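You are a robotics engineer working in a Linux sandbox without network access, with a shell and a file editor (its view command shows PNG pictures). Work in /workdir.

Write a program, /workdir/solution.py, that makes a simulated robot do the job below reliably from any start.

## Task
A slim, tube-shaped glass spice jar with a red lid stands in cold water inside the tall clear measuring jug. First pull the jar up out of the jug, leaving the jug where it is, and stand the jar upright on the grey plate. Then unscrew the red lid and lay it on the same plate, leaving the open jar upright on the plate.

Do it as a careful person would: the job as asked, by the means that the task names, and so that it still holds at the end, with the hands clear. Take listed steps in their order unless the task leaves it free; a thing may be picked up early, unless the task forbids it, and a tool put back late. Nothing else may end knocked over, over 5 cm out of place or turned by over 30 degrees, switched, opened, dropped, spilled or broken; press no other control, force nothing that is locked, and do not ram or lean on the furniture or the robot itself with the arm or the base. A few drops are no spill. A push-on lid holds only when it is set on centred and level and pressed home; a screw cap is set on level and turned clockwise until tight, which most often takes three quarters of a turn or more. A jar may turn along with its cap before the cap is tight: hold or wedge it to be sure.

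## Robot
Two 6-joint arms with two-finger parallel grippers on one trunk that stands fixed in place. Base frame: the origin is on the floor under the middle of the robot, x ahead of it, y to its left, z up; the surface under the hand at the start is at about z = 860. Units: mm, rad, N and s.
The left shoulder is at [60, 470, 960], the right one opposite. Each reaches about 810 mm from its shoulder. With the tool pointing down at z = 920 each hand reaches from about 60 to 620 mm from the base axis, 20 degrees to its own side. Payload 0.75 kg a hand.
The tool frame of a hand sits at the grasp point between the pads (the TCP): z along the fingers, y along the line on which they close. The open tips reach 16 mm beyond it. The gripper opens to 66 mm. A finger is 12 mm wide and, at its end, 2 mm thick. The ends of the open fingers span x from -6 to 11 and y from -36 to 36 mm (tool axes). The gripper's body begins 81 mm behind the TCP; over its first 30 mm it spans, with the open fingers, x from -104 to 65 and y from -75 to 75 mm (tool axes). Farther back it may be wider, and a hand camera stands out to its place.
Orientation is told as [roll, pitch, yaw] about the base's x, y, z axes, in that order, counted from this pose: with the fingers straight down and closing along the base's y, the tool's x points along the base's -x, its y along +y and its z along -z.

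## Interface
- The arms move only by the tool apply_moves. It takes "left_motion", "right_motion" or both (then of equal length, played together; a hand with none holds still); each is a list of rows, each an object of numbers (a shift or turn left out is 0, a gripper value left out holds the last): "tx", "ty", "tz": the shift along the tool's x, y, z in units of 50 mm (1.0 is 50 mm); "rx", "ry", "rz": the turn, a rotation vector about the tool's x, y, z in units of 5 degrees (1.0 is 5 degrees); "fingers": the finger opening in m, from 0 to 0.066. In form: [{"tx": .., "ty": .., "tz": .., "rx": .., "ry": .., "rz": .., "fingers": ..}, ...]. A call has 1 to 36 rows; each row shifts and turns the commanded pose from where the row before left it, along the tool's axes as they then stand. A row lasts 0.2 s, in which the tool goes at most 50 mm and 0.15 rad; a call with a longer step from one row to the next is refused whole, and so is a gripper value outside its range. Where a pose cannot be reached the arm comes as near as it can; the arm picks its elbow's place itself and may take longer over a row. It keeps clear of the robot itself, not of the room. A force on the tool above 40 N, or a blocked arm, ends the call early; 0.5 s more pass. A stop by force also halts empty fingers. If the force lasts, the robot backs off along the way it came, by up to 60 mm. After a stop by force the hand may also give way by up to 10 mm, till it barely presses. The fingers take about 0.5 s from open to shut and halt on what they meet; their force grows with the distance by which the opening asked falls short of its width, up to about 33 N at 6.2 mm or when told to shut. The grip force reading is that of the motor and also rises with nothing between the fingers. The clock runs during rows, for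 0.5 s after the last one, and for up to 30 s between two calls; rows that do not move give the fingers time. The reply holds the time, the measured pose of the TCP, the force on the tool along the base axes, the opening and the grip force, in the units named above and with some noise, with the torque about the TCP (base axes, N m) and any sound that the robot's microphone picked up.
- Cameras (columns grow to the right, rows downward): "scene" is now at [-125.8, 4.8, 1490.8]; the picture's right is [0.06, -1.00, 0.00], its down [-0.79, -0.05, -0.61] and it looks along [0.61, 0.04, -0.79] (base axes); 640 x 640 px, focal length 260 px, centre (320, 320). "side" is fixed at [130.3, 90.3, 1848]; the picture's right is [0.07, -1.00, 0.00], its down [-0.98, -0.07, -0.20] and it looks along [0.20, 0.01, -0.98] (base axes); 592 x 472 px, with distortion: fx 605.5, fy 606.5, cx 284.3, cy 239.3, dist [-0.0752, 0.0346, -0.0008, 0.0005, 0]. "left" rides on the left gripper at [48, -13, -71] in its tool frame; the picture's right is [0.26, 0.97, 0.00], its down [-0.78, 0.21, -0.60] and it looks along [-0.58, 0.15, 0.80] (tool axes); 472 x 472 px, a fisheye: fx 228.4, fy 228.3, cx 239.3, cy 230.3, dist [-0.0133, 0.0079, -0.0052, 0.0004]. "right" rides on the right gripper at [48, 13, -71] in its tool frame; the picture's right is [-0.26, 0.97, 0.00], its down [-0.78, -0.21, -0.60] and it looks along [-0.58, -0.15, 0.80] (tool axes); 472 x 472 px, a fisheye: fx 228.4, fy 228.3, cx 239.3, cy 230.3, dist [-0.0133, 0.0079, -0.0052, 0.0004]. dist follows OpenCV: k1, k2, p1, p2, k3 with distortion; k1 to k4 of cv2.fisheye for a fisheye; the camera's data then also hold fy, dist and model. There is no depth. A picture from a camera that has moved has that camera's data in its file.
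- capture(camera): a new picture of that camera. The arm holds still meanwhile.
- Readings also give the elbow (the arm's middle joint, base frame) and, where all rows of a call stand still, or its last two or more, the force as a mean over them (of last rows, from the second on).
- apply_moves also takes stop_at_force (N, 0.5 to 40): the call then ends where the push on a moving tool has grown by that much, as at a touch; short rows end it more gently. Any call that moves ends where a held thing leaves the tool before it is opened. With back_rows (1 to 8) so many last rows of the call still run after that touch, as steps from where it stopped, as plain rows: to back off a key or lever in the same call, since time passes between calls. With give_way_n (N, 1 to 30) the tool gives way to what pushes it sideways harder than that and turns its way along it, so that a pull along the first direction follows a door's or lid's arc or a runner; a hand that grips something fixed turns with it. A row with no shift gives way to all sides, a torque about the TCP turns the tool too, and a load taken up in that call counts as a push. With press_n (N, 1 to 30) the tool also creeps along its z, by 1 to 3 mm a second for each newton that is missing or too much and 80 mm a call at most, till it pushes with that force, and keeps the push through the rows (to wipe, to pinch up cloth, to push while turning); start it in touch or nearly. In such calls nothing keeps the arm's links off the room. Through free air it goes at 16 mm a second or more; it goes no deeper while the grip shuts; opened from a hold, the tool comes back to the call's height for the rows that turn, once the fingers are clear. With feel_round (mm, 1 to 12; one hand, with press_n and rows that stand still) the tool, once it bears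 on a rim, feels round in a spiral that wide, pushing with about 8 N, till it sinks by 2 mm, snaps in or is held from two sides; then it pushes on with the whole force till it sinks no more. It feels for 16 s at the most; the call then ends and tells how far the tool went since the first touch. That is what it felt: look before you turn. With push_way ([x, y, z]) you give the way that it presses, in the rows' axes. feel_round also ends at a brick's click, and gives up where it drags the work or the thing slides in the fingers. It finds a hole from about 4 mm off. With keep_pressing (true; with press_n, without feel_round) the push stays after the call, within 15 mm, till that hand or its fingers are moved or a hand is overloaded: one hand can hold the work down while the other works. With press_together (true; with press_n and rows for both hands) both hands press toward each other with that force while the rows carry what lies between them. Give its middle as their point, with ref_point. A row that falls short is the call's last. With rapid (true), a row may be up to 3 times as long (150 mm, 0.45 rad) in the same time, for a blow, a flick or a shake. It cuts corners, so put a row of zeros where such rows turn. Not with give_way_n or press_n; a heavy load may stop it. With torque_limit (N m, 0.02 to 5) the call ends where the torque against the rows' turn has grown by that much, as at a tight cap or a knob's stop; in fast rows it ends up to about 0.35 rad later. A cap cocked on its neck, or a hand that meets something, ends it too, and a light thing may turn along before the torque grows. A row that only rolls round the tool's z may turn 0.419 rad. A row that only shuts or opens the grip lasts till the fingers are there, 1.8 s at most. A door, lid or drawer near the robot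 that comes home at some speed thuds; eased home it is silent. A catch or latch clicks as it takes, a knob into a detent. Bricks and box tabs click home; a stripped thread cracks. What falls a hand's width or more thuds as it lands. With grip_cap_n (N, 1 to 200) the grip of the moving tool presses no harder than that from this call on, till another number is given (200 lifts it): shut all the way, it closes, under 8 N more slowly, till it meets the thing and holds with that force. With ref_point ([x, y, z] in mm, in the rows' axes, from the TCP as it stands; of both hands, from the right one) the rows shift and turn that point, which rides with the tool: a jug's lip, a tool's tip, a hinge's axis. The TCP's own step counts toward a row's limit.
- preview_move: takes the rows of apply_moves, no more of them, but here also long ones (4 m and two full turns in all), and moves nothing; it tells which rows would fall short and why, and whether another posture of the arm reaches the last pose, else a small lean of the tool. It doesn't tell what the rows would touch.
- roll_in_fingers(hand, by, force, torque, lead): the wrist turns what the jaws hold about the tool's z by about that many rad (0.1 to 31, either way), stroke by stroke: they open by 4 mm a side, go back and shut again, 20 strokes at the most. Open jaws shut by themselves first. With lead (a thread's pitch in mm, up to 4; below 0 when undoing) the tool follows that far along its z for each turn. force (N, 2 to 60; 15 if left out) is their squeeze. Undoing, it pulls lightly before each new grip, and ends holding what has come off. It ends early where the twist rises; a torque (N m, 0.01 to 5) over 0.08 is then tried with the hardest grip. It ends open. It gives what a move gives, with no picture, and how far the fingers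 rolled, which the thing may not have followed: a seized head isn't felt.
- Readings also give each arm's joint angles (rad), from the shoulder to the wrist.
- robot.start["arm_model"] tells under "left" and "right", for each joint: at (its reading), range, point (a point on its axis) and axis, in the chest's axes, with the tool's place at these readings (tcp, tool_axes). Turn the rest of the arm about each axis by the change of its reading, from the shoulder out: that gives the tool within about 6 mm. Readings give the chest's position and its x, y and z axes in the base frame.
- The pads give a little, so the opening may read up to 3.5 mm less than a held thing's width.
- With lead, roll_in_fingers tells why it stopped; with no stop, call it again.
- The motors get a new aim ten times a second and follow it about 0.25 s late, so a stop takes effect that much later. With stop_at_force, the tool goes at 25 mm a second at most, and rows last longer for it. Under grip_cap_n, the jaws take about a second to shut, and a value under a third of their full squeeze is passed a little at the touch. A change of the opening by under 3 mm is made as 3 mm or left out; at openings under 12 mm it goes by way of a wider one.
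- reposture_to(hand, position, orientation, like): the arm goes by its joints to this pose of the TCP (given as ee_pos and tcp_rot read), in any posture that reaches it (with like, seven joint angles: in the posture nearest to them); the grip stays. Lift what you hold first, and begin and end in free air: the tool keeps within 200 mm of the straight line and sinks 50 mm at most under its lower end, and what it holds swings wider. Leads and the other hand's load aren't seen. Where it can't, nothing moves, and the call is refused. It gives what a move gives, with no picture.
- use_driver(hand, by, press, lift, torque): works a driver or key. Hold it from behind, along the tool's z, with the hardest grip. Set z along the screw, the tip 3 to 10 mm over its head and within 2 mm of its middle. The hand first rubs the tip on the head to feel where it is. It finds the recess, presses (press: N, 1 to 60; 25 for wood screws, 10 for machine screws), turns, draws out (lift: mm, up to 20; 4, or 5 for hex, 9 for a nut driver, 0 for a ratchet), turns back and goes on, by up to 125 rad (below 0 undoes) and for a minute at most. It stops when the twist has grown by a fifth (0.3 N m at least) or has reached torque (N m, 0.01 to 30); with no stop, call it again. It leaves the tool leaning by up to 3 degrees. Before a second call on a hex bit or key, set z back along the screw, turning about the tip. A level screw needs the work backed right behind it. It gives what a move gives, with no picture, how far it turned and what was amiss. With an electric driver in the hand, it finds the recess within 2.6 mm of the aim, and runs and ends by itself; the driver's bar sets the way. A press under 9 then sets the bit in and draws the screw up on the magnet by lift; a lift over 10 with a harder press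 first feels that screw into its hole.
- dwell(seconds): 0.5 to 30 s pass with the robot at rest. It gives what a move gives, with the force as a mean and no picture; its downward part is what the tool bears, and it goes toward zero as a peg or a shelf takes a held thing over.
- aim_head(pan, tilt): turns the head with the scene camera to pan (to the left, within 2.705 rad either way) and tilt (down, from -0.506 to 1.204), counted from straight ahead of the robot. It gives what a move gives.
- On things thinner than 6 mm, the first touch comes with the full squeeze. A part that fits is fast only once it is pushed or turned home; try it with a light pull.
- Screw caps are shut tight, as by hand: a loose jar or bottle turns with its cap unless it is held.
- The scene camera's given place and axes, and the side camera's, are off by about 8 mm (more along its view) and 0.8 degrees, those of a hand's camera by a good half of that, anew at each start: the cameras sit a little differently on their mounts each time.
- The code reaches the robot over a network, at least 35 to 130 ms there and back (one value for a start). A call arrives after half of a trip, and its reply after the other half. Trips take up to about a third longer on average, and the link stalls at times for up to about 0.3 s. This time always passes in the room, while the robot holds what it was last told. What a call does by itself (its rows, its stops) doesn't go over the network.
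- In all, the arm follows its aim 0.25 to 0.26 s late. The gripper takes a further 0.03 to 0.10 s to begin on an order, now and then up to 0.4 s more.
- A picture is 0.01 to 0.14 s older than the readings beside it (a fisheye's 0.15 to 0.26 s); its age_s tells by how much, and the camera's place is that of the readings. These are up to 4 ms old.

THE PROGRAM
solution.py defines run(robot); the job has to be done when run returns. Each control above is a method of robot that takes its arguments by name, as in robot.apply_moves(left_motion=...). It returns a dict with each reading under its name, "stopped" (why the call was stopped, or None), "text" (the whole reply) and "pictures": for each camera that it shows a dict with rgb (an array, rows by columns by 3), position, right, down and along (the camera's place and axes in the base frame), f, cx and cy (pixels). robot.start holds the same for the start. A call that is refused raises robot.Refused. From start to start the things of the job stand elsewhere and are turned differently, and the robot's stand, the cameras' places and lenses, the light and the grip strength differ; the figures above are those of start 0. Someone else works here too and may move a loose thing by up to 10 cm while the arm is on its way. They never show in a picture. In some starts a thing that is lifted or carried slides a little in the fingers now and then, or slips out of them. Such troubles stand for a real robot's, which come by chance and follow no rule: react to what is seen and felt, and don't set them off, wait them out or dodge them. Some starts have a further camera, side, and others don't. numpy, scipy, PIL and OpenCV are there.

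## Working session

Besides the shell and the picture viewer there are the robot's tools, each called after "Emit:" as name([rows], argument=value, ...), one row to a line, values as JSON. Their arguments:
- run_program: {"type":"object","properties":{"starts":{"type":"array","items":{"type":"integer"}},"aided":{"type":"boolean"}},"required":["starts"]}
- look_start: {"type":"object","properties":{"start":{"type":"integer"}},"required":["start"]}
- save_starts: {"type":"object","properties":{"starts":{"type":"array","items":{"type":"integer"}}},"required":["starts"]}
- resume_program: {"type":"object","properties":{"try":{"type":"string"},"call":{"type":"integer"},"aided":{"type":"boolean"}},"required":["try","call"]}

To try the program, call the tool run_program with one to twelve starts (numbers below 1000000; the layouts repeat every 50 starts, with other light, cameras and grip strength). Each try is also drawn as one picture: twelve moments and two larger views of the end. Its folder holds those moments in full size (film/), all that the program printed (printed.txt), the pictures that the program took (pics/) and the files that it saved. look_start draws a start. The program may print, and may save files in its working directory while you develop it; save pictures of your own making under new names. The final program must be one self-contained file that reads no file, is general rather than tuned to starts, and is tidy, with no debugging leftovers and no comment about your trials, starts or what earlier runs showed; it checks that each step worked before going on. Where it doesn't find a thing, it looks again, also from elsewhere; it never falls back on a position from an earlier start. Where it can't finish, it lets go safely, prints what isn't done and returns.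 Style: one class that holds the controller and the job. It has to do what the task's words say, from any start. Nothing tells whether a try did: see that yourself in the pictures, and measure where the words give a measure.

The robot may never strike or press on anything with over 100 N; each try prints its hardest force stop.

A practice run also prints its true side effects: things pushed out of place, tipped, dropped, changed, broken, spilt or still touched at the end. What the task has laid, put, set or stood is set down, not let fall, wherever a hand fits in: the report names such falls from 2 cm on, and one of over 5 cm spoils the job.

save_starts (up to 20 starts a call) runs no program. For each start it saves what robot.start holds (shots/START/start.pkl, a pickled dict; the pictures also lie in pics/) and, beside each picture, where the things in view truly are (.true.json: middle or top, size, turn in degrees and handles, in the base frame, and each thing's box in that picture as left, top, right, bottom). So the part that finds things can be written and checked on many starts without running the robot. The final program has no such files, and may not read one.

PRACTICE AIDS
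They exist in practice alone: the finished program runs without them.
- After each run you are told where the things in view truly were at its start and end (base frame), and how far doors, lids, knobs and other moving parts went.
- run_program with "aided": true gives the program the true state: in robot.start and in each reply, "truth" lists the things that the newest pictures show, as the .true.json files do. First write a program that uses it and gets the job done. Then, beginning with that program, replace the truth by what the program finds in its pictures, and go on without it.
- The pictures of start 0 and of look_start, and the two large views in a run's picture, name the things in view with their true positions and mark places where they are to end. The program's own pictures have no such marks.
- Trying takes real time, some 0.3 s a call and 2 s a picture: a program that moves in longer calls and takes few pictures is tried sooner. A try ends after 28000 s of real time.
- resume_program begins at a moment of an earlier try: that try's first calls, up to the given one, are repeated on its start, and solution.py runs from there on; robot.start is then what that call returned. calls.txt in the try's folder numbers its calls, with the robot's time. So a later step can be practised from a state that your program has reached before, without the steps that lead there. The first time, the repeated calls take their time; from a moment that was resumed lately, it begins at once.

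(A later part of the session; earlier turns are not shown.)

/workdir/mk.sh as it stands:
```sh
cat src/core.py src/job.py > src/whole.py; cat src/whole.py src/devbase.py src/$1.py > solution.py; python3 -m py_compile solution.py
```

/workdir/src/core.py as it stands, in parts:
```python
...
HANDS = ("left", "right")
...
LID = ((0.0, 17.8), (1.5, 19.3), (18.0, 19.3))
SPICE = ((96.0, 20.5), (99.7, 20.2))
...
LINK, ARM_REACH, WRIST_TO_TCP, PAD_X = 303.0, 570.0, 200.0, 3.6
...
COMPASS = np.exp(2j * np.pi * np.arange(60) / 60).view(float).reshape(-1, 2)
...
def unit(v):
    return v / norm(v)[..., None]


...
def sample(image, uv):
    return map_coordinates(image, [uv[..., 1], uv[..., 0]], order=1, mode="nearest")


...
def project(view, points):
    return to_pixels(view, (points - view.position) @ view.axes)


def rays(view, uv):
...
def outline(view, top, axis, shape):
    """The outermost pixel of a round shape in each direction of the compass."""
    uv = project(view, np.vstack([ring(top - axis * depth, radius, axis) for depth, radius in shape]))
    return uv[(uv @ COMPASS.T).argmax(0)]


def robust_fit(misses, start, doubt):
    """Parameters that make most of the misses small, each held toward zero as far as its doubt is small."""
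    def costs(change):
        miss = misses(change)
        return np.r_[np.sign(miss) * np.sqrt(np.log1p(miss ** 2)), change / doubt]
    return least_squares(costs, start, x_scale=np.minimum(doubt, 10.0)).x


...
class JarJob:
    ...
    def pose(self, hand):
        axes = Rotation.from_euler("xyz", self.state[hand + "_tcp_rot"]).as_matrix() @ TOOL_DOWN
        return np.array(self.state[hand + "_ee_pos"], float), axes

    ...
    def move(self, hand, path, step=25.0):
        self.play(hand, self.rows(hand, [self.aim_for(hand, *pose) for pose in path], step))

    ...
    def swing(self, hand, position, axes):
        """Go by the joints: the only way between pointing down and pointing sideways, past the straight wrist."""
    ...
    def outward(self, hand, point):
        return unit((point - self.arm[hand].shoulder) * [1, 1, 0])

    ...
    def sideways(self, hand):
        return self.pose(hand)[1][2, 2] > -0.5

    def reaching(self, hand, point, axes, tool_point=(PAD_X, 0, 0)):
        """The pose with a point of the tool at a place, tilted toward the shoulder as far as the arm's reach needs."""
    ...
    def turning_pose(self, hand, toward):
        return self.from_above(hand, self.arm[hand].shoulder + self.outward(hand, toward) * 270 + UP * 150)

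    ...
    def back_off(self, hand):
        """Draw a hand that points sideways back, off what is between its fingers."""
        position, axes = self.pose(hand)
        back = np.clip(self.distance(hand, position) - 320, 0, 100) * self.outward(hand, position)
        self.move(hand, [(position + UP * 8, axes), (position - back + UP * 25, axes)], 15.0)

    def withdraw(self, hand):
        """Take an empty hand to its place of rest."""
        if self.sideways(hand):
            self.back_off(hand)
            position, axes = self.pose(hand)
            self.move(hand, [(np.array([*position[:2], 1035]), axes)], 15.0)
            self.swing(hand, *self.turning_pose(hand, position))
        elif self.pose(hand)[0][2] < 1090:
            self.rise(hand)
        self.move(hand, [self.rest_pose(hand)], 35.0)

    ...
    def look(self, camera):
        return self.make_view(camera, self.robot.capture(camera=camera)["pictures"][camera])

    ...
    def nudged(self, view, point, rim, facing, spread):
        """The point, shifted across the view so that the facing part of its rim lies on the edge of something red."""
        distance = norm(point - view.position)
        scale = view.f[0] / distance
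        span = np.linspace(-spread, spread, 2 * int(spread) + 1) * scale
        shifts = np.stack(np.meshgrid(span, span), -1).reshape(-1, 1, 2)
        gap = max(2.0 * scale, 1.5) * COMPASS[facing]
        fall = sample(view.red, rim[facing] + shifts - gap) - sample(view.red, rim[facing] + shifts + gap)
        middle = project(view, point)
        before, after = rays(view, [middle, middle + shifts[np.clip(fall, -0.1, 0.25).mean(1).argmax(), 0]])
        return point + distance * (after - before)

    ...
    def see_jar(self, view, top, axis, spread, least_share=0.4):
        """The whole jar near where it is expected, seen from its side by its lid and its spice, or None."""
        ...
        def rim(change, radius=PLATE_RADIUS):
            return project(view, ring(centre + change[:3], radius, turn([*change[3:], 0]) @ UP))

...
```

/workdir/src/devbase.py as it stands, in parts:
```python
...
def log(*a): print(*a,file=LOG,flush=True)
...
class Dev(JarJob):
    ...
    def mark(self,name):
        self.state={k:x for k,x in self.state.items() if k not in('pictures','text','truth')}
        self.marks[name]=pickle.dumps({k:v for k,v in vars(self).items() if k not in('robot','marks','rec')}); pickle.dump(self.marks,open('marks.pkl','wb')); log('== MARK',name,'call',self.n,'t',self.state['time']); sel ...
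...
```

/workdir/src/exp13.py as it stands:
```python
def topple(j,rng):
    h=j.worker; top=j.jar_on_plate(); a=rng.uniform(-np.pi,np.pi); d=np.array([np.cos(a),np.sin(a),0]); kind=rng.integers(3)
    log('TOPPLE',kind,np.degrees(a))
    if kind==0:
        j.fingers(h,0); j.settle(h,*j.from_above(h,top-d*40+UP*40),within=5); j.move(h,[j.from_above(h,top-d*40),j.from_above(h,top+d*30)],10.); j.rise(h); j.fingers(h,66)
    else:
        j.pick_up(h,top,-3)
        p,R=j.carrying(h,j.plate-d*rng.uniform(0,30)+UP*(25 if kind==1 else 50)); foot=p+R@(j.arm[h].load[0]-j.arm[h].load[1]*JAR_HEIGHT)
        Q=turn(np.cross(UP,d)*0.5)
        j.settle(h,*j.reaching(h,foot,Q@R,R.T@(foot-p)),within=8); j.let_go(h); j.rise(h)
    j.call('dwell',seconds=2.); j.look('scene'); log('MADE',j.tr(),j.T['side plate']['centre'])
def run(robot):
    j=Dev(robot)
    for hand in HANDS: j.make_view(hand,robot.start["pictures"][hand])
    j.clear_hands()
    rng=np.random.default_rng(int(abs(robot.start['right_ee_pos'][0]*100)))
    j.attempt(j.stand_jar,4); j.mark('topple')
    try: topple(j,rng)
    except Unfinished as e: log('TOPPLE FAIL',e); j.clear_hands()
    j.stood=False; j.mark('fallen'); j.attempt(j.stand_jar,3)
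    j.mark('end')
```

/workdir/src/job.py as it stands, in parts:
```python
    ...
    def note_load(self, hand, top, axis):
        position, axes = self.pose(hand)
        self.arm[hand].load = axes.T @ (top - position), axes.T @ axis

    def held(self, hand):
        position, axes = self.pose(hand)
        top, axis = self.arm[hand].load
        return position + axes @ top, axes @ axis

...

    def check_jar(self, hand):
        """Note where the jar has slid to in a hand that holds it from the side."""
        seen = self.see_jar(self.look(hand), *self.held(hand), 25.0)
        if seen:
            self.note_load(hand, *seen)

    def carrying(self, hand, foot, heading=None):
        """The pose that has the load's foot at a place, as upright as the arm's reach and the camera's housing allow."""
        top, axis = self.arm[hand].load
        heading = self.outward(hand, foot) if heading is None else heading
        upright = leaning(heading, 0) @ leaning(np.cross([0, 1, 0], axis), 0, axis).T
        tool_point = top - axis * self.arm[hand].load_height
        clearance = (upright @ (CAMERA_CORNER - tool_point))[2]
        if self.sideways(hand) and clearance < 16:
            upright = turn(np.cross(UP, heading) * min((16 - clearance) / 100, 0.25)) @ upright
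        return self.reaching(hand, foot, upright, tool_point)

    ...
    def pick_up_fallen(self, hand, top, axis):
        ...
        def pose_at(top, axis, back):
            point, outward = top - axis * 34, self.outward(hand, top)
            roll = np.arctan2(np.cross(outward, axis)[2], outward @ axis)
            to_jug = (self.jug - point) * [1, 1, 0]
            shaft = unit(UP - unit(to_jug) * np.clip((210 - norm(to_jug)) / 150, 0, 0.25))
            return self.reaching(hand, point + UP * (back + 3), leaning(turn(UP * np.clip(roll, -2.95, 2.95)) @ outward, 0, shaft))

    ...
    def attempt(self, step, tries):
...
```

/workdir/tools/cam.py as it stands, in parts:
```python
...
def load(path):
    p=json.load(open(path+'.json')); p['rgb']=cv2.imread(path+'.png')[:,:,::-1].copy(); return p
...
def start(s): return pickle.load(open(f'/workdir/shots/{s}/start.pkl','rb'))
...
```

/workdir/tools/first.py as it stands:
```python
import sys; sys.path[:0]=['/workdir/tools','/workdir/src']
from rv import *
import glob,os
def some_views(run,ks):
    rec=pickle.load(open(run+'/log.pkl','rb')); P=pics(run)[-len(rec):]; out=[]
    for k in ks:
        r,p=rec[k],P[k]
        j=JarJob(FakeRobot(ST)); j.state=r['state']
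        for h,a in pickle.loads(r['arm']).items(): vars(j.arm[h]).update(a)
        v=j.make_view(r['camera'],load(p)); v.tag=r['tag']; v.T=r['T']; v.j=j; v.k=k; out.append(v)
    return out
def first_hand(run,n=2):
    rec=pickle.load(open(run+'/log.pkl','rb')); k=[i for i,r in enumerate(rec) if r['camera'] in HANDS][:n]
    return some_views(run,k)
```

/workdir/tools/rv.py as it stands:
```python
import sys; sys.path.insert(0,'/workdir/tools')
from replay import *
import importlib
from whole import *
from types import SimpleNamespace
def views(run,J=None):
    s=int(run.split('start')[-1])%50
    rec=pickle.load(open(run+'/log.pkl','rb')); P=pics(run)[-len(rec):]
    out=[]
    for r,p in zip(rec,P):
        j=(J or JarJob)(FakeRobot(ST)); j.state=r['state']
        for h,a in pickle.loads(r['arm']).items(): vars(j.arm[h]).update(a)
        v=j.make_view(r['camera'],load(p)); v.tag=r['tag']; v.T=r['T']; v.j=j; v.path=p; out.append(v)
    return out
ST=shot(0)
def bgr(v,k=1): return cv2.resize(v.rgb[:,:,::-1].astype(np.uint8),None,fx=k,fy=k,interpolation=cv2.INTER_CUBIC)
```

View /workdir/out/m.png

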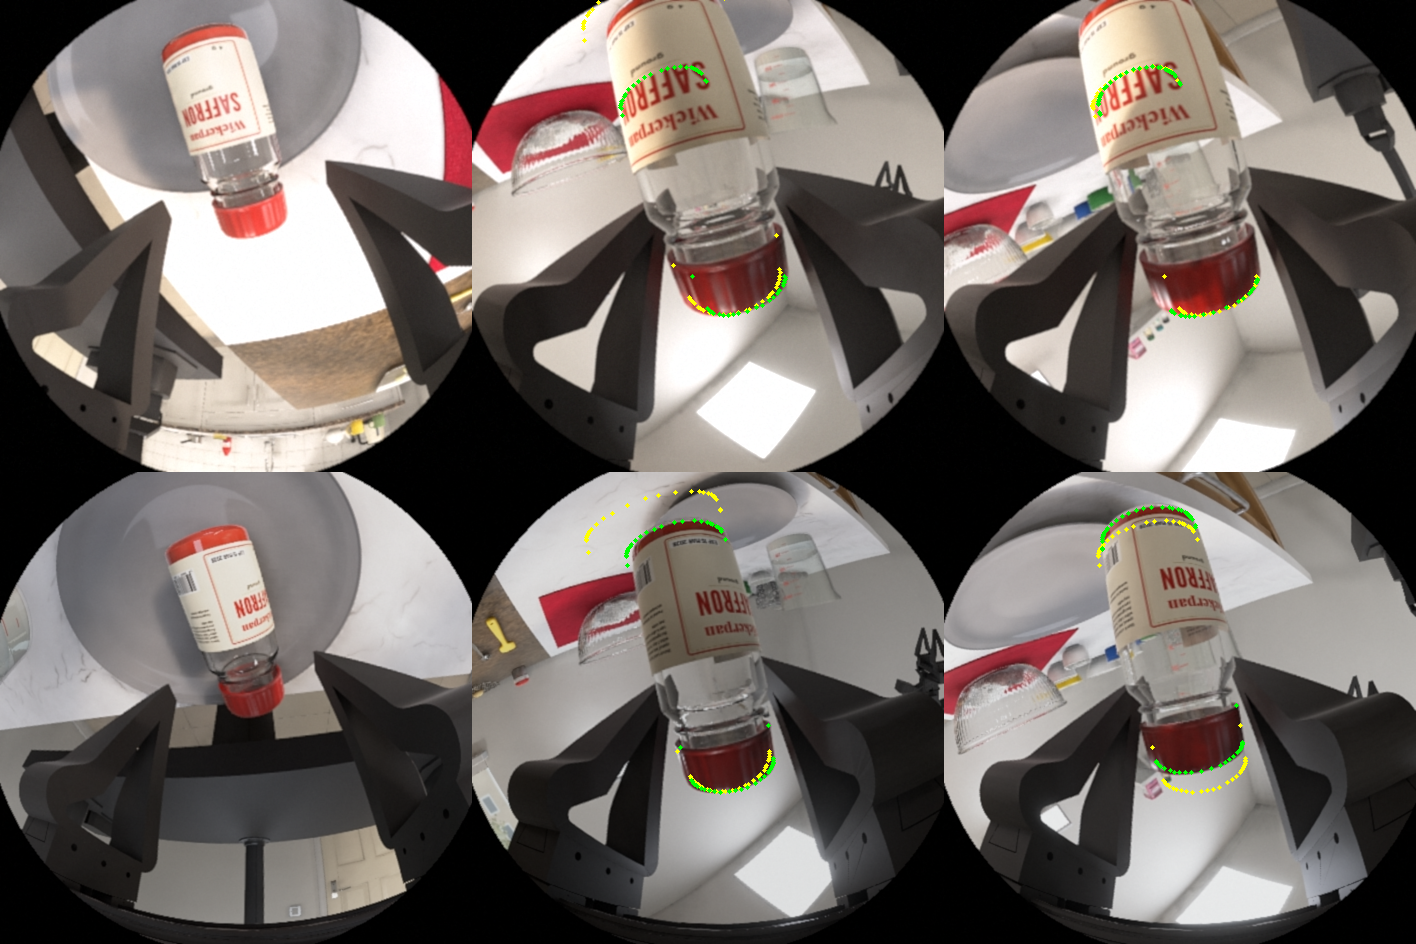

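```bash
cd /workdir && python3 - <<'E'
c=open('src/core.py').read(); j=open('src/job.py').read()
def rep(s,a,b):
    assert s.count(a)==1,(s.count(a),a); return s.replace(a,b)
c=rep(c,'''        return self.pose(hand)[1][2, 2] > -0.5

    def reaching''','''        return self.state[hand + "_joint angles"][5] < 0.3

    def reaching''')
c=rep(c,'''            self.back_off(hand)
            position, axes = self.pose(hand)
            self.move(hand, [(np.array([*position[:2], 1035]), axes)], 15.0)
            self.swing(hand, *self.turning_pose(hand, position))
''','''            if self.pose(hand)[0][2] < 1050:
                self.back_off(hand)
                position, axes = self.pose(hand)
                self.move(hand, [(np.array([*position[:2], 1035]), axes)], 15.0)
            self.swing(hand, *self.turning_pose(hand, self.pose(hand)[0]))
''')
c=rep(c,'''def robust_fit(''','''def red_edge(view, rim, gap):
    """How well rims lie on the edge of something red, across a gap that points outward."""
    return np.clip(sample(view.red, rim - gap) - sample(view.red, rim + gap), -0.1, 0.25).mean(-1)


def robust_fit(''')
c=rep(c,'''        gap = max(2.0 * scale, 1.5) * COMPASS[facing]
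        fall = sample(view.red, rim[facing] + shifts - gap) - sample(view.red, rim[facing] + shifts + gap)
        middle = project(view, point)
        before, after = rays(view, [middle, middle + shifts[np.clip(fall, -0.1, 0.25).mean(1).argmax(), 0]])
''','''        best = red_edge(view, rim[facing] + shifts, max(2.0 * scale, 1.5) * COMPASS[facing]).argmax()
        middle = project(view, point)
        before, after = rays(view, [middle, middle + shifts[best, 0]])
''')
j=rep(j,j[j.index('    def check_jar('):j.index('    def carrying(')],'''    def check_jar(self, hand):
        """Note how the jar has slid and swivelled between the pads of a hand that holds it from the side."""
        view, (position, axes), (top, axis) = self.look(hand), self.pose(hand), self.arm[hand].load
        length = (top[0] - PAD_X) / axis[0]
        jars = []
        for pitch in np.arctan2(-axis[2], -axis[0]) + np.arange(-0.2, 0.5, 0.05):
            way = -axes @ [np.cos(pitch), 0, np.sin(pitch)]
            for depth in top[2] - axis[2] * length + np.array([-4, 0, 4]):
                jars += [(position + axes @ [PAD_X, 0, depth] + way * (length - slide), way) for slide in range(-8, 30, 2)]
        scores = red_edge(view, np.array([outline(view, *jar, LID + SPICE) for jar in jars]), 5 * COMPASS)
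        self.dbg = scores.max()
        if scores.max() > 0.08:
            self.note_load(hand, *jars[scores.argmax()])

''')
j=rep(j,'top - axis * 34, self','top - axis * 38, self')
open('src/core.py','w').write(c); open('src/job.py','w').write(j)
E
sh mk.sh full; cat > tools/t_held.py <<'E'
import sys; sys.path[:0]=['/workdir/tools','/workdir/src']
from first import *
import time
np.set_printoptions(suppress=True,precision=1)
ims=[]
for run in sys.argv[1:]:
    rec=pickle.load(open(run+'/log.pkl','rb'))
    ks=[k for k,r in enumerate(rec) if r['camera'] in HANDS and pickle.loads(r['arm'])[r['camera']]['load'] and r['state'][r['camera']+'_joint angles'][5]<0.3]
    for v in some_views(run,ks):
        j=v.j; h=v.camera; j.look=lambda c:v
        l=np.array(v.T['lid']['centre']); c=np.array(v.T['saffron jar']['centre']); ax=unit(l-c); p,R=j.pose(h)
        def d(load):
            t,a=load; L=(t[0]-PAD_X)/a[0]; return f'len {L:4.1f} depth {t[2]-a[2]*L:5.1f} pitch {np.degrees(np.arctan2(-a[2],-a[0])):5.1f}'
        old=j.arm[h].load; s=j.see_jar(v,*j.held(h),25.); o=d((R.T@(s[0]-p),R.T@s[1])) if s else None
        t=time.time(); j.check_jar(h); t=time.time()-t
        print(run[5:],v.k,'before',d(old),'| old fit',o,'| new',d(j.arm[h].load),f'{j.dbg:.2f} | true',d((R.T@(l+9*ax-p),R.T@ax)),f'{t:.1f}s')
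E
python3 tools/t_held.py runs/032_start{22,31,12,2,14,3,4,8} runs/030_start*
```

```text
032_start22 11 before len 49.5 depth  -1.2 pitch  16.0 | old fit len 50.4 depth  -1.8 pitch  13.8 | new len 49.5 depth  -1.2 pitch  16.0 0.23 | true len 50.4 depth  -4.0 pitch  17.7 0.2s
032_start22 32 before len 32.0 depth   1.4 pitch   5.0 | old fit len 53.4 depth  25.7 pitch  27.1 | new len 32.0 depth   1.4 pitch  13.6 0.17 | true len 25.8 depth  -3.7 pitch  22.1 0.2s
032_start22 33 before len 53.4 depth  25.7 pitch  27.1 | old fit len 50.9 depth  24.6 pitch  35.5 | new len 51.4 depth  25.7 pitch  32.8 0.17 | true len 28.5 depth  -3.6 pitch  23.4 0.2s
032_start31 21 before len 51.3 depth  -1.3 pitch  15.7 | old fit len 47.8 depth  -3.8 pitch  16.4 | new len 47.3 depth  -5.3 pitch  15.7 0.24 | true len 47.7 depth  -6.5 pitch  14.1 0.2s
032_start31 47 before len 33.3 depth  -0.9 pitch   3.4 | old fit len 38.2 depth   7.0 pitch  21.4 | new len 33.3 depth   3.1 pitch  29.2 0.22 | true len 30.1 depth   0.6 pitch  28.5 0.2s
032_start31 48 before len 38.2 depth   7.0 pitch  21.4 | old fit len 29.8 depth   8.4 pitch  24.3 | new len 28.2 depth   7.0 pitch  24.3 0.19 | true len 23.2 depth  -1.8 pitch  30.8 0.2s
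032_start12 11 before len 52.0 depth  -0.1 pitch  16.0 | old fit len 50.0 depth   0.3 pitch  17.1 | new len 50.0 depth  -0.1 pitch  13.1 0.24 | true len 59.4 depth  -1.6 pitch  21.5 0.2s
032_start12 33 before len 33.3 depth   1.9 pitch   7.5 | old fit len 31.9 depth   2.3 pitch  11.1 | new len 33.3 depth   1.9 pitch  10.4 0.22 | true len 39.7 depth  -3.9 pitch  16.5 0.2s
032_start12 34 before len 31.9 depth   2.3 pitch  11.1 | old fit len 30.4 depth   1.5 pitch  12.7 | new len 29.9 depth   2.3 pitch  11.1 0.21 | true len 38.2 depth  -2.6 pitch  18.1 0.2s
032_start2 11 before len 52.7 depth  -0.5 pitch  15.9 | old fit len 51.6 depth  -0.2 pitch  16.4 | new len 50.7 depth  -0.5 pitch  18.7 0.24 | true len 51.1 depth   0.3 pitch  17.2 0.2s
032_start2 37 before len 33.2 depth   0.9 pitch  -4.7 | old fit len 31.8 depth   2.6 pitch  -9.3 | new len 33.2 depth   0.9 pitch -13.3 0.13 | true len 31.9 depth   4.8 pitch  -9.0 0.2s
032_start2 38 before len 31.8 depth   2.6 pitch  -9.3 | old fit len 31.0 depth   2.8 pitch  -8.0 | new len 31.8 depth   2.6 pitch -12.1 0.12 | true len 32.7 depth   4.1 pitch  -9.0 0.2s
032_start14 12 before len 51.3 depth  -0.5 pitch  15.4 | old fit len 52.4 depth  -0.0 pitch  15.2 | new len 51.3 depth  -0.5 pitch  15.4 0.24 | true len 56.5 depth   1.0 pitch  18.0 0.2s
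032_start14 33 before len 33.7 depth   0.5 pitch  -2.4 | old fit len 36.1 depth   2.2 pitch  -5.9 | new len 35.7 depth   0.5 pitch  -5.3 0.20 | true len 41.2 depth   0.6 pitch  -3.9 0.2s
032_start14 34 before len 36.1 depth   2.2 pitch  -5.9 | old fit len 36.5 depth   1.8 pitch  -6.7 | new len 36.1 depth   2.2 pitch  -5.9 0.20 | true len 40.4 depth   2.2 pitch  -3.6 0.2s
032_start3 11 before len 51.3 depth  -1.7 pitch  15.5 | old fit len 48.9 depth  -1.3 pitch  16.3 | new len 49.3 depth  -1.7 pitch  15.5 0.24 | true len 45.8 depth   3.2 pitch  14.1 0.2s
032_start3 34 before len 33.7 depth   2.8 pitch   9.9 | old fit len 34.6 depth   4.7 pitch   6.0 | new len 33.7 depth   2.8 pitch   7.0 0.24 | true len 29.5 depth  10.0 pitch   6.7 0.2s
032_start3 35 before len 34.6 depth   4.7 pitch   6.0 | old fit len 34.7 depth   5.0 pitch   6.7 | new len 34.6 depth   4.7 pitch   8.9 0.23 | true len 28.2 depth   9.5 pitch   7.0 0.2s
032_start4 11 before len 52.9 depth  -0.4 pitch  16.0 | old fit len 53.7 depth   0.9 pitch  16.5 | new len 52.9 depth  -0.4 pitch  16.0 0.24 | true len 58.9 depth  -0.2 pitch  17.0 0.2s
032_start4 35 before len 33.7 depth   0.9 pitch   7.1 | old fit len 32.9 depth   1.8 pitch   5.8 | new len 33.7 depth   0.9 pitch   4.3 0.21 | true len 37.0 depth  -0.4 pitch   9.5 0.2s
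032_start4 36 before len 32.9 depth   1.8 pitch   5.8 | old fit len 32.6 depth   1.9 pitch   6.5 | new len 32.9 depth   1.8 pitch   5.8 0.22 | true len 36.7 depth   0.3 pitch   9.9 0.2s
032_start8 12 before len 50.1 depth  -2.0 pitch  15.7 | old fit len 51.4 depth   0.2 pitch  14.0 | new len 52.1 depth   2.0 pitch  15.7 0.24 | true len 59.8 depth  -2.5 pitch  16.4 0.2s
032_start8 31 before len 35.5 depth   2.9 pitch   3.1 | old fit len 37.4 depth   3.9 pitch   1.8 | new len 37.5 depth   2.9 pitch  -2.6 0.23 | true len 45.3 depth  -0.1 pitch   3.9 0.2s
032_start8 32 before len 37.4 depth   3.9 pitch   1.8 | old fit len 38.0 depth   4.4 pitch   1.9 | new len 37.4 depth   3.9 pitch  -1.0 0.25 | true len 46.6 depth   1.4 pitch   3.2 0.2s
030_start10133 19 before len 50.5 depth  -0.5 pitch  16.0 | old fit len 50.9 depth   0.3 pitch  16.3 | new len 50.5 depth  -0.5 pitch  16.0 0.25 | true len 56.6 depth   0.5 pitch  18.4 0.2s
030_start11024 11 before len 50.8 depth   0.7 pitch  15.7 | old fit len 52.0 depth   1.0 pitch  14.1 | new len 50.8 depth   0.7 pitch  12.8 0.24 | true len 55.6 depth   2.1 pitch  17.3 0.2s
030_start1204 11 before len 53.4 depth   0.6 pitch  16.3 | old fit len 53.3 depth   1.8 pitch  16.9 | new len 53.4 depth   0.6 pitch  16.3 0.25 | true len 58.4 depth   0.1 pitch  17.8 0.2s
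030_start12237 26 before len 51.5 depth  -1.0 pitch  15.7 | old fit len 48.0 depth  -4.0 pitch  16.5 | new len 45.5 depth  -5.0 pitch  21.4 0.22 | true len 49.2 depth   0.2 pitch  15.7 0.2s
030_start2412 11 before len 51.5 depth  -1.3 pitch  16.0 | old fit len 53.3 depth  -0.9 pitch  15.9 | new len 53.5 depth  -1.3 pitch  16.0 0.22 | true len 60.8 depth  -4.1 pitch  20.6 0.2s
030_start3619 11 before len 52.6 depth   0.3 pitch  15.7 | old fit len 51.4 depth   0.6 pitch  15.8 | new len 52.6 depth   0.3 pitch  12.8 0.24 | true len 50.9 depth   4.0 pitch  15.8 0.2s
030_start4827 11 before len 52.5 depth  -0.5 pitch  16.0 | old fit len 51.8 depth  -0.2 pitch  17.2 | new len 52.5 depth  -0.5 pitch  13.1 0.23 | true len 52.7 depth   0.8 pitch  16.4 0.3s
030_start5036 11 before len 51.2 depth  -1.8 pitch  15.8 | old fit len 51.0 depth  -0.9 pitch  16.5 | new len 51.2 depth  -1.8 pitch  15.8 0.24 | true len 56.9 depth  -1.0 pitch  17.7 0.2s
030_start6306 11 before len 51.9 depth   0.6 pitch  15.6 | old fit len 49.0 depth  -0.7 pitch  16.1 | new len 49.9 depth   0.6 pitch  15.6 0.24 | true len 43.4 depth  -0.5 pitch  13.4 0.2s
030_start7513 11 before len 52.2 depth  -0.6 pitch  15.7 | old fit len 51.2 depth  -0.6 pitch  14.2 | new len 50.2 depth  -0.6 pitch  15.7 0.24 | true len 48.3 depth   1.8 pitch  16.0 0.2s
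030_start8720 19 before len 51.1 depth  -0.7 pitch  16.1 | old fit len 51.5 depth   0.6 pitch  16.1 | new len 51.1 depth  -0.7 pitch  16.1 0.25 | true len 54.9 depth   2.1 pitch  17.3 0.2s
030_start9929 11 before len 54.2 depth   0.6 pitch  15.7 | old fit len 52.7 depth   1.6 pitch  17.0 | new len 52.2 depth   0.6 pitch  15.7 0.25 | true len 53.1 depth   5.0 pitch  15.7 0.2s
030_start9929 13 before len 52.7 depth   1.6 pitch  17.0 | old fit len 50.5 depth   0.6 pitch  17.3 | new len 50.7 depth   1.6 pitch  17.0 0.25 | true len 50.7 depth   4.7 pitch  16.8 0.2s
```

```bash
cd /workdir && for g in 2 3 4; do sed -i -E "s/for jar in jars\]\), [0-9.]+ \* COMPASS/for jar in jars]), $g * COMPASS/" src/job.py; sh mk.sh full; python3 tools/t_held.py runs/032_start{22,31,12,2,14,3,4,8} runs/030_start* > out/h$g.txt; python3 - <<E
import re,numpy as np
D=[];S=[]
for l in open('out/h$g.txt'):
    x=[float(a) for a in re.findall(r'(?:len|depth|pitch) +(-?[\d.]+)',l)]; S.append(float(l.split('|')[2].split()[-1]))
    if l.startswith(('032_start22 3','032_start31 4')): print(l[:14],x[6:]); continue
    D.append(np.subtract(x[6:9],x[3:6]))
print($g,np.mean(D,0).round(1),np.std(D,0).round(1),np.abs(D).max(0).round(1),min(S))
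E
done
```

```text
032_start22 32 [30.0, 1.4, 16.5, 25.8, -3.7, 22.1]
032_start22 33 [55.4, 29.7, 32.8, 28.5, -3.6, 23.4]
032_start31 47 [33.3, 3.1, 29.2, 30.1, 0.6, 28.5]
032_start31 48 [32.2, 11.0, 18.6, 23.2, -1.8, 30.8]
2 [ 0.5 -0.4 -0.9] [1.8 1.  2.8] [ 8.8  3.1 10.1] 0.07
032_start22 32 [30.0, 1.4, 16.5, 25.8, -3.7, 22.1]
032_start22 33 [55.4, 29.7, 30.0, 28.5, -3.6, 23.4]
032_start31 47 [33.3, 3.1, 29.2, 30.1, 0.6, 28.5]
032_start31 48 [26.2, 7.0, 27.1, 23.2, -1.8, 30.8]
3 [ 0.1 -0.4 -0.4] [1.1 0.9 2. ] [3.6 2.3 7.3] 0.09
032_start22 32 [30.0, 1.4, 16.5, 25.8, -3.7, 22.1]
032_start22 33 [51.4, 25.7, 30.0, 28.5, -3.6, 23.4]
032_start31 47 [33.3, 3.1, 29.2, 30.1, 0.6, 28.5]
032_start31 48 [26.2, 7.0, 27.1, 23.2, -1.8, 30.8]
4 [ 0.1 -0.6 -0.8] [0.9 0.8 2. ] [2.8 2.2 7. ] 0.11
```

```bash
cd /workdir && sed -i '/self.dbg = /d' src/job.py && python3 - <<'E'
s=open('src/exp13.py').read()
s=s.replace("j.stood=False; j.mark('fallen'); j.attempt(j.stand_jar,3)","j.mark('fallen'); print(all(j.attempt(s,6) for s in (j.unscrew,j.lay_lid,j.stand_open_jar)))")
s=s.replace("robot.start['right_ee_pos'][0]*100)","robot.start['right_ee_pos'][0]*100+robot.start['left_ee_pos'][1]*1000)")
open('src/exp13.py','w').write(s)
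E
sh mk.sh exp13; grep -n "4 \* COMPASS" src/job.py
```

```text
84:        scores = red_edge(view, np.array([outline(view, *jar, LID + SPICE) for jar in jars]), 4 * COMPASS)
```

Emit:
run_program(starts=[522,631,726,809,929,1033,1100,1217,1323,1421,1501,1638], aided=true)

```text
start 522: the program ran to its end; ended at 415 s after 271 calls; force stops 0; side effects: none; picture: runs/033_start522/film.png
truly, at the start (base frame, mm): saffron jar middle [410.0, 150.0, 914.0], turned -90.0 degrees; side plate middle [401.0, -50.0, 870.0], turned -74.0 degrees; lid middle [410.0, 150.0, 958.0], turned -90.0 degrees; measuring jug middle [425.0, 150.0, 932.0], turned 0.0 degrees; pestle middle [600.0, 450.0, 879.0], turned -82.0 degrees; dish of chopped pistachios middle [650.0, 250.0, 875.0], turned -90.0 degrees; utensil drawer middle [513.0, 110.0, 742.0], slid to 0.0 (shut 0.0, open 340.0); ramekin of semolina middle [770.0, 260.0, 883.0], turned -90.0 degrees
truly, at the end (base frame, mm): saffron jar middle [417.0, -33.0, 916.0], turned 68.0 degrees; side plate middle [400.0, -51.0, 870.0], turned -73.0 degrees; measuring jug middle [425.0, 150.0, 932.0], turned 0.0 degrees; lid middle [383.0, -77.0, 875.0], turned -103.0 degrees; pestle middle [600.0, 450.0, 879.0], turned -82.0 degrees
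truly, parts that move: utensil drawer slides from 0 (shut) to 340 (open) mm: 0 at the start, 0 to 0 on the way, 0 at the end
Trouble in unscrew: the lid is not seen over the plate's floor
True

start 631: the program ran to its end; ended at 339 s after 201 calls; force stops 0; side effects: none; picture: runs/033_start631/film.png
truly, at the start (base frame, mm): saffron jar middle [490.0, 166.0, 914.0], turned -90.0 degrees; side plate middle [455.0, -47.0, 870.0], turned 123.0 degrees; lid middle [490.0, 166.0, 958.0], turned -90.0 degrees; measuring jug middle [505.0, 166.0, 932.0], turned 0.0 degrees; utensil drawer middle [563.0, 160.0, 742.0], slid to 0.0 (shut 0.0, open 340.0); dish of chopped pistachios middle [700.0, 300.0, 875.0], turned -90.0 degrees; pestle middle [680.0, 466.0, 879.0], turned -82.0 degrees
truly, at the end (base frame, mm): saffron jar middle [478.0, -23.0, 916.0], turned 179.0 degrees; side plate middle [455.0, -47.0, 870.0], turned 123.0 degrees; measuring jug middle [505.0, 166.0, 932.0], turned 0.0 degrees; lid middle [437.0, -70.0, 875.0], turned 19.0 degrees
truly, parts that move: utensil drawer slides from 0 (shut) to 340 (open) mm: 0 at the start, 0 to 0 on the way, 0 at the end
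True

start 726: the program ran to its end; ended at 548 s after 354 calls; force stops 0; side effects: saffron jar broken; picture: runs/033_start726/film.png
truly, at the start (base frame, mm): saffron jar middle [390.0, 243.0, 914.0], turned -90.0 degrees; side plate middle [378.0, 46.0, 870.0], turned -16.0 degrees; lid middle [390.0, 243.0, 958.0], turned -90.0 degrees; measuring jug middle [405.0, 243.0, 932.0], turned 0.0 degrees; spatula middle [630.0, -385.0, 864.0], turned -8.0 degrees; linen drawer middle [463.0, -520.0, 742.0], slid to 0.0 (shut 0.0, open 340.0); teaspoon middle [640.0, -445.0, 867.0], turned -5.0 degrees; nankhatai round middle [600.0, -705.0, 873.0], turned 10.0 degrees; nankhatai round middle [710.0, -705.0, 873.0], turned -172.0 degrees; dish of chopped pistachios middle [600.0, 300.0, 875.0], turned -90.0 degrees; nankhatai round middle [600.0, -815.0, 873.0], turned 160.0 degrees
truly, at the end (base frame, mm): saffron jar middle [7693.0, -25063.0, -59967.0], turned 36.0 degrees; side plate middle [380.0, 48.0, 870.0], turned -17.0 degrees; measuring jug middle [405.0, 243.0, 932.0], turned 0.0 degrees; dish of chopped pistachios middle [600.0, 300.0, 875.0], turned -90.0 degrees; pestle middle [580.0, 543.0, 879.0], turned -82.0 degrees; spatula middle [630.0, -385.0, 864.0], turned -8.0 degrees
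truly, parts that move: linen drawer slides from 0 (shut) to 340 (open) mm: 0 at the start, 0 to 0 on the way, 0 at the end; utensil drawer slides from 0 (shut) to 340 (open) mm: 0 at the start, 0 to 0 on the way, 0 at the end
Trouble in unscrew: the lid is not seen over the plate's floor
Trouble in unscrew: stopped (right hand): the held thing left the tool; the commanded pose is now the measured one
Trouble in unscrew: the jar is not found
Trouble in unscrew: the jar is not found
Trouble in unscrew: the jar is not found
Trouble in unscrew: the jar is not found
False

start 809: the program ran to its end; ended at 454 s after 281 calls; force stops 0; side effects: none; picture: runs/033_start809/film.png
truly, at the start (base frame, mm): saffron jar middle [396.0, 150.0, 914.0], turned -90.0 degrees; side plate middle [456.0, -32.0, 870.0], turned 178.0 degrees; lid middle [396.0, 150.0, 958.0], turned -90.0 degrees; measuring jug middle [411.0, 150.0, 932.0], turned 0.0 degrees; pestle middle [586.0, 450.0, 879.0], turned -82.0 degrees; dish of chopped pistachios middle [650.0, 250.0, 875.0], turned -90.0 degrees; utensil drawer middle [513.0, 110.0, 742.0], slid to 0.0 (shut 0.0, open 340.0)
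truly, at the end (base frame, mm): saffron jar middle [458.0, -20.0, 916.0], turned -92.0 degrees; side plate middle [447.0, -41.0, 870.0], turned 179.0 degrees; measuring jug middle [411.0, 150.0, 932.0], turned 0.0 degrees; lid middle [424.0, -66.0, 875.0], turned 96.0 degrees; pestle middle [586.0, 450.0, 879.0], turned -82.0 degrees
truly, parts that move: utensil drawer slides from 0 (shut) to 340 (open) mm: 0 at the start, 0 to 0 on the way, 0 at the end
Trouble in unscrew: the lid is not seen over the plate's floor
True

start 929: the program ran to its end; ended at 457 s after 286 calls; force stops 0; side effects: none; picture: runs/033_start929/film.png
truly, at the start (base frame, mm): saffron jar middle [440.0, 148.0, 914.0], turned -90.0 degrees; side plate middle [456.0, -95.0, 870.0], turned -91.0 degrees; lid middle [440.0, 148.0, 958.0], turned -90.0 degrees; measuring jug middle [455.0, 148.0, 932.0], turned 0.0 degrees; dish of chopped pistachios middle [650.0, 200.0, 875.0], turned -90.0 degrees; utensil drawer middle [513.0, 60.0, 742.0], slid to 0.0 (shut 0.0, open 340.0); pestle middle [630.0, 448.0, 879.0], turned -82.0 degrees
truly, at the end (base frame, mm): saffron jar middle [486.0, -62.0, 916.0], turned 31.0 degrees; side plate middle [456.0, -95.0, 870.0], turned -91.0 degrees; measuring jug middle [455.0, 148.0, 932.0], turned 0.0 degrees; lid middle [436.0, -116.0, 875.0], turned -134.0 degrees; pestle middle [630.0, 448.0, 879.0], turned -82.0 degrees
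truly, parts that move: utensil drawer slides from 0 (shut) to 340 (open) mm: 0 at the start, 0 to 0 on the way, 0 at the end
Trouble in unscrew: the lid is not seen over the plate's floor
True

start 1033: the program ran to its end; ended at 305 s after 187 calls; force stops 0; side effects: none; picture: runs/033_start1033/film.png
truly, at the start (base frame, mm): saffron jar middle [440.0, 153.0, 914.0], turned -90.0 degrees; side plate middle [399.0, -61.0, 870.0], turned 133.0 degrees; lid middle [440.0, 153.0, 958.0], turned -90.0 degrees; measuring jug middle [455.0, 153.0, 932.0], turned 0.0 degrees; dish of chopped pistachios middle [650.0, 300.0, 875.0], turned -90.0 degrees; pestle middle [630.0, 453.0, 879.0], turned -82.0 degrees
truly, at the end (base frame, mm): saffron jar middle [401.0, -49.0, 916.0], turned -172.0 degrees; side plate middle [389.0, -71.0, 870.0], turned 134.0 degrees; measuring jug middle [455.0, 153.0, 932.0], turned 0.0 degrees; lid middle [369.0, -96.0, 875.0], turned 27.0 degrees; pestle middle [630.0, 453.0, 879.0], turned -82.0 degrees
truly, parts that move: utensil drawer slides from 0 (shut) to 340 (open) mm: 0 at the start, 0 to 0 on the way, 0 at the end
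True

start 1100: the program ran to its end; ended at 426 s after 272 calls; force stops 0; side effects: none; picture: runs/033_start1100/film.png
truly, at the start (base frame, mm): saffron jar middle [381.0, 200.0, 914.0], turned -90.0 degrees; side plate middle [384.0, -5.0, 870.0], turned 97.0 degrees; lid middle [381.0, 200.0, 958.0], turned -90.0 degrees; measuring jug middle [396.0, 200.0, 932.0], turned 0.0 degrees; linen drawer middle [513.0, -520.0, 742.0], slid to 0.0 (shut 0.0, open 340.0); spatula middle [680.0, -385.0, 864.0], turned -8.0 degrees; teaspoon middle [690.0, -445.0, 867.0], turned -5.0 degrees; nankhatai round middle [650.0, -705.0, 873.0], turned 10.0 degrees
truly, at the end (base frame, mm): saffron jar middle [402.0, 23.0, 916.0], turned 24.0 degrees; side plate middle [383.0, -4.0, 870.0], turned 97.0 degrees; measuring jug middle [387.0, 229.0, 932.0], turned -27.0 degrees; pestle middle [571.0, 500.0, 879.0], turned -82.0 degrees; lid middle [372.0, -31.0, 875.0], turned -145.0 degrees
truly, parts that move: linen drawer slides from 0 (shut) to 340 (open) mm: 0 at the start, 0 to 0 on the way, 0 at the end; utensil drawer slides from 0 (shut) to 340 (open) mm: 0 at the start, 0 to 0 on the way, 0 at the end
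Trouble in unscrew: the lid is not seen over the plate's floor
True

start 1217: the program ran to its end; ended at 287 s after 193 calls; force stops 0; side effects: saffron jar tipped; picture: runs/033_start1217/film.png
truly, at the start (base frame, mm): saffron jar middle [490.0, 250.0, 914.0], turned -90.0 degrees; side plate middle [457.0, -13.0, 870.0], turned -44.0 degrees; lid middle [490.0, 250.0, 958.0], turned -90.0 degrees; measuring jug middle [505.0, 250.0, 932.0], turned 0.0 degrees; linen drawer middle [563.0, -520.0, 742.0], slid to 0.0 (shut 0.0, open 340.0); spatula middle [730.0, -385.0, 864.0], turned -8.0 degrees; teaspoon middle [740.0, -445.0, 867.0], turned -5.0 degrees; nankhatai round middle [700.0, -705.0, 873.0], turned 10.0 degrees
truly, at the end (base frame, mm): saffron jar middle [416.0, 27.0, 894.0], turned -148.0 degrees; side plate middle [457.0, -13.0, 870.0], turned -44.0 degrees; measuring jug middle [505.0, 250.0, 932.0], turned 0.0 degrees; lid middle [383.0, 57.0, 900.0], turned -148.0 degrees
truly, parts that move: linen drawer slides from 0 (shut) to 340 (open) mm: 0 at the start, 0 to 0 on the way, 0 at the end; utensil drawer slides from 0 (shut) to 340 (open) mm: 0 at the start, 0 to 0 on the way, 0 at the end
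Trouble in unscrew: the lid is not seen over the plate's floor
Trouble in unscrew: the lid is not where it was
Trouble in unscrew: the lid is not where it was
Trouble in unscrew: the lid is not where it was
Trouble in unscrew: the lid is not where it was
Trouble in unscrew: the lid is not where it was
False

start 1323: the program ran to its end; ended at 428 s after 270 calls; force stops 0; side effects: none; picture: runs/033_start1323/film.png
truly, at the start (base frame, mm): saffron jar middle [440.0, 65.0, 914.0], turned -90.0 degrees; side plate middle [387.0, -154.0, 870.0], turned -170.0 degrees; lid middle [440.0, 65.0, 958.0], turned -90.0 degrees; measuring jug middle [455.0, 65.0, 932.0], turned 0.0 degrees; utensil drawer middle [513.0, 60.0, 742.0], slid to 0.0 (shut 0.0, open 340.0); dish of chopped pistachios middle [650.0, 200.0, 875.0], turned -90.0 degrees
truly, at the end (base frame, mm): saffron jar middle [402.0, -138.0, 916.0], turned -125.0 degrees; side plate middle [386.0, -154.0, 870.0], turned -169.0 degrees; lid middle [363.0, -177.0, 875.0], turned 65.0 degrees; measuring jug middle [455.0, 65.0, 932.0], turned 0.0 degrees; pestle middle [630.0, 365.0, 879.0], turned -82.0 degrees
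truly, parts that move: utensil drawer slides from 0 (shut) to 340 (open) mm: 0 at the start, 0 to 0 on the way, 0 at the end
Trouble in unscrew: the lid is not seen over the plate's floor
True

start 1421: the program ran to its end; ended at 404 s after 264 calls; force stops 0; side effects: none; picture: runs/033_start1421/film.png
truly, at the start (base frame, mm): saffron jar middle [390.0, 82.0, 914.0], turned -90.0 degrees; side plate middle [328.0, -228.0, 870.0], turned 75.0 degrees; lid middle [390.0, 82.0, 958.0], turned -90.0 degrees; measuring jug middle [405.0, 82.0, 932.0], turned 0.0 degrees; utensil drawer middle [463.0, 110.0, 742.0], slid to 0.0 (shut 0.0, open 340.0); dish of chopped pistachios middle [600.0, 250.0, 875.0], turned -90.0 degrees; pestle middle [580.0, 382.0, 879.0], turned -82.0 degrees; pinch bowl middle [663.0, 39.0, 881.0], turned -90.0 degrees
truly, at the end (base frame, mm): saffron jar middle [352.0, -211.0, 916.0], turned -115.0 degrees; side plate middle [328.0, -228.0, 870.0], turned 75.0 degrees; lid middle [304.0, -248.0, 875.0], turned 71.0 degrees; measuring jug middle [405.0, 82.0, 932.0], turned 0.0 degrees; pestle middle [580.0, 382.0, 879.0], turned -82.0 degrees; dish of chopped pistachios middle [600.0, 250.0, 875.0], turned -90.0 degrees
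truly, parts that move: utensil drawer slides from 0 (shut) to 340 (open) mm: 0 at the start, 0 to 0 on the way, 0 at the end; linen drawer slides from 0 (shut) to 340 (open) mm: 0 at the start, 0 to 0 on the way, 0 at the end
Trouble in unscrew: the lid is not seen over the plate's floor
True

start 1501: the program ran to its end; ended at 321 s after 197 calls; force stops 0; side effects: none; picture: runs/033_start1501/film.png
truly, at the start (base frame, mm): saffron jar middle [440.0, 190.0, 914.0], turned -90.0 degrees; side plate middle [394.0, -65.0, 870.0], turned 68.0 degrees; lid middle [440.0, 190.0, 958.0], turned -90.0 degrees; measuring jug middle [455.0, 190.0, 932.0], turned 0.0 degrees; utensil drawer middle [513.0, 110.0, 742.0], slid to 0.0 (shut 0.0, open 340.0); dish of chopped pistachios middle [650.0, 250.0, 875.0], turned -90.0 degrees
truly, at the end (base frame, mm): saffron jar middle [410.0, -38.0, 916.0], turned -169.0 degrees; side plate middle [394.0, -65.0, 870.0], turned 68.0 degrees; measuring jug middle [455.0, 190.0, 932.0], turned 0.0 degrees; lid middle [378.0, -93.0, 875.0], turned 30.0 degrees
truly, parts that move: utensil drawer slides from 0 (shut) to 340 (open) mm: 0 at the start, 0 to 0 on the way, 0 at the end
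True

start 1638: the program ran to its end; ended at 576 s after 367 calls; force stops 0; side effects: none; picture: runs/033_start1638/film.png
truly, at the start (base frame, mm): saffron jar middle [440.0, 116.0, 914.0], turned -90.0 degrees; side plate middle [426.0, -213.0, 870.0], turned -103.0 degrees; lid middle [440.0, 116.0, 958.0], turned -90.0 degrees; measuring jug middle [455.0, 116.0, 932.0], turned 0.0 degrees; utensil drawer middle [513.0, 110.0, 742.0], slid to 0.0 (shut 0.0, open 340.0); dish of chopped pistachios middle [650.0, 250.0, 875.0], turned -90.0 degrees; pestle middle [630.0, 416.0, 879.0], turned -82.0 degrees
truly, at the end (base frame, mm): saffron jar middle [451.0, -200.0, 916.0], turned -97.0 degrees; side plate middle [427.0, -214.0, 870.0], turned -102.0 degrees; lid middle [400.0, -233.0, 875.0], turned 90.0 degrees; measuring jug middle [455.0, 116.0, 932.0], turned 0.0 degrees; pestle middle [630.0, 416.0, 879.0], turned -82.0 degrees
truly, parts that move: utensil drawer slides from 0 (shut) to 340 (open) mm: 0 at the start, 0 to 0 on the way, 0 at the end; linen drawer slides from 0 (shut) to 340 (open) mm: 0 at the start, 0 to 0 on the way, 0 at the end
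Trouble in unscrew: the lid is not seen over the plate's floor
Trouble in unscrew: stopped in row 9 (right hand): the held thing left the tool; the commanded pose is now the measured one
Trouble in unscrew: the lid is not seen over the plate's floor
True
```

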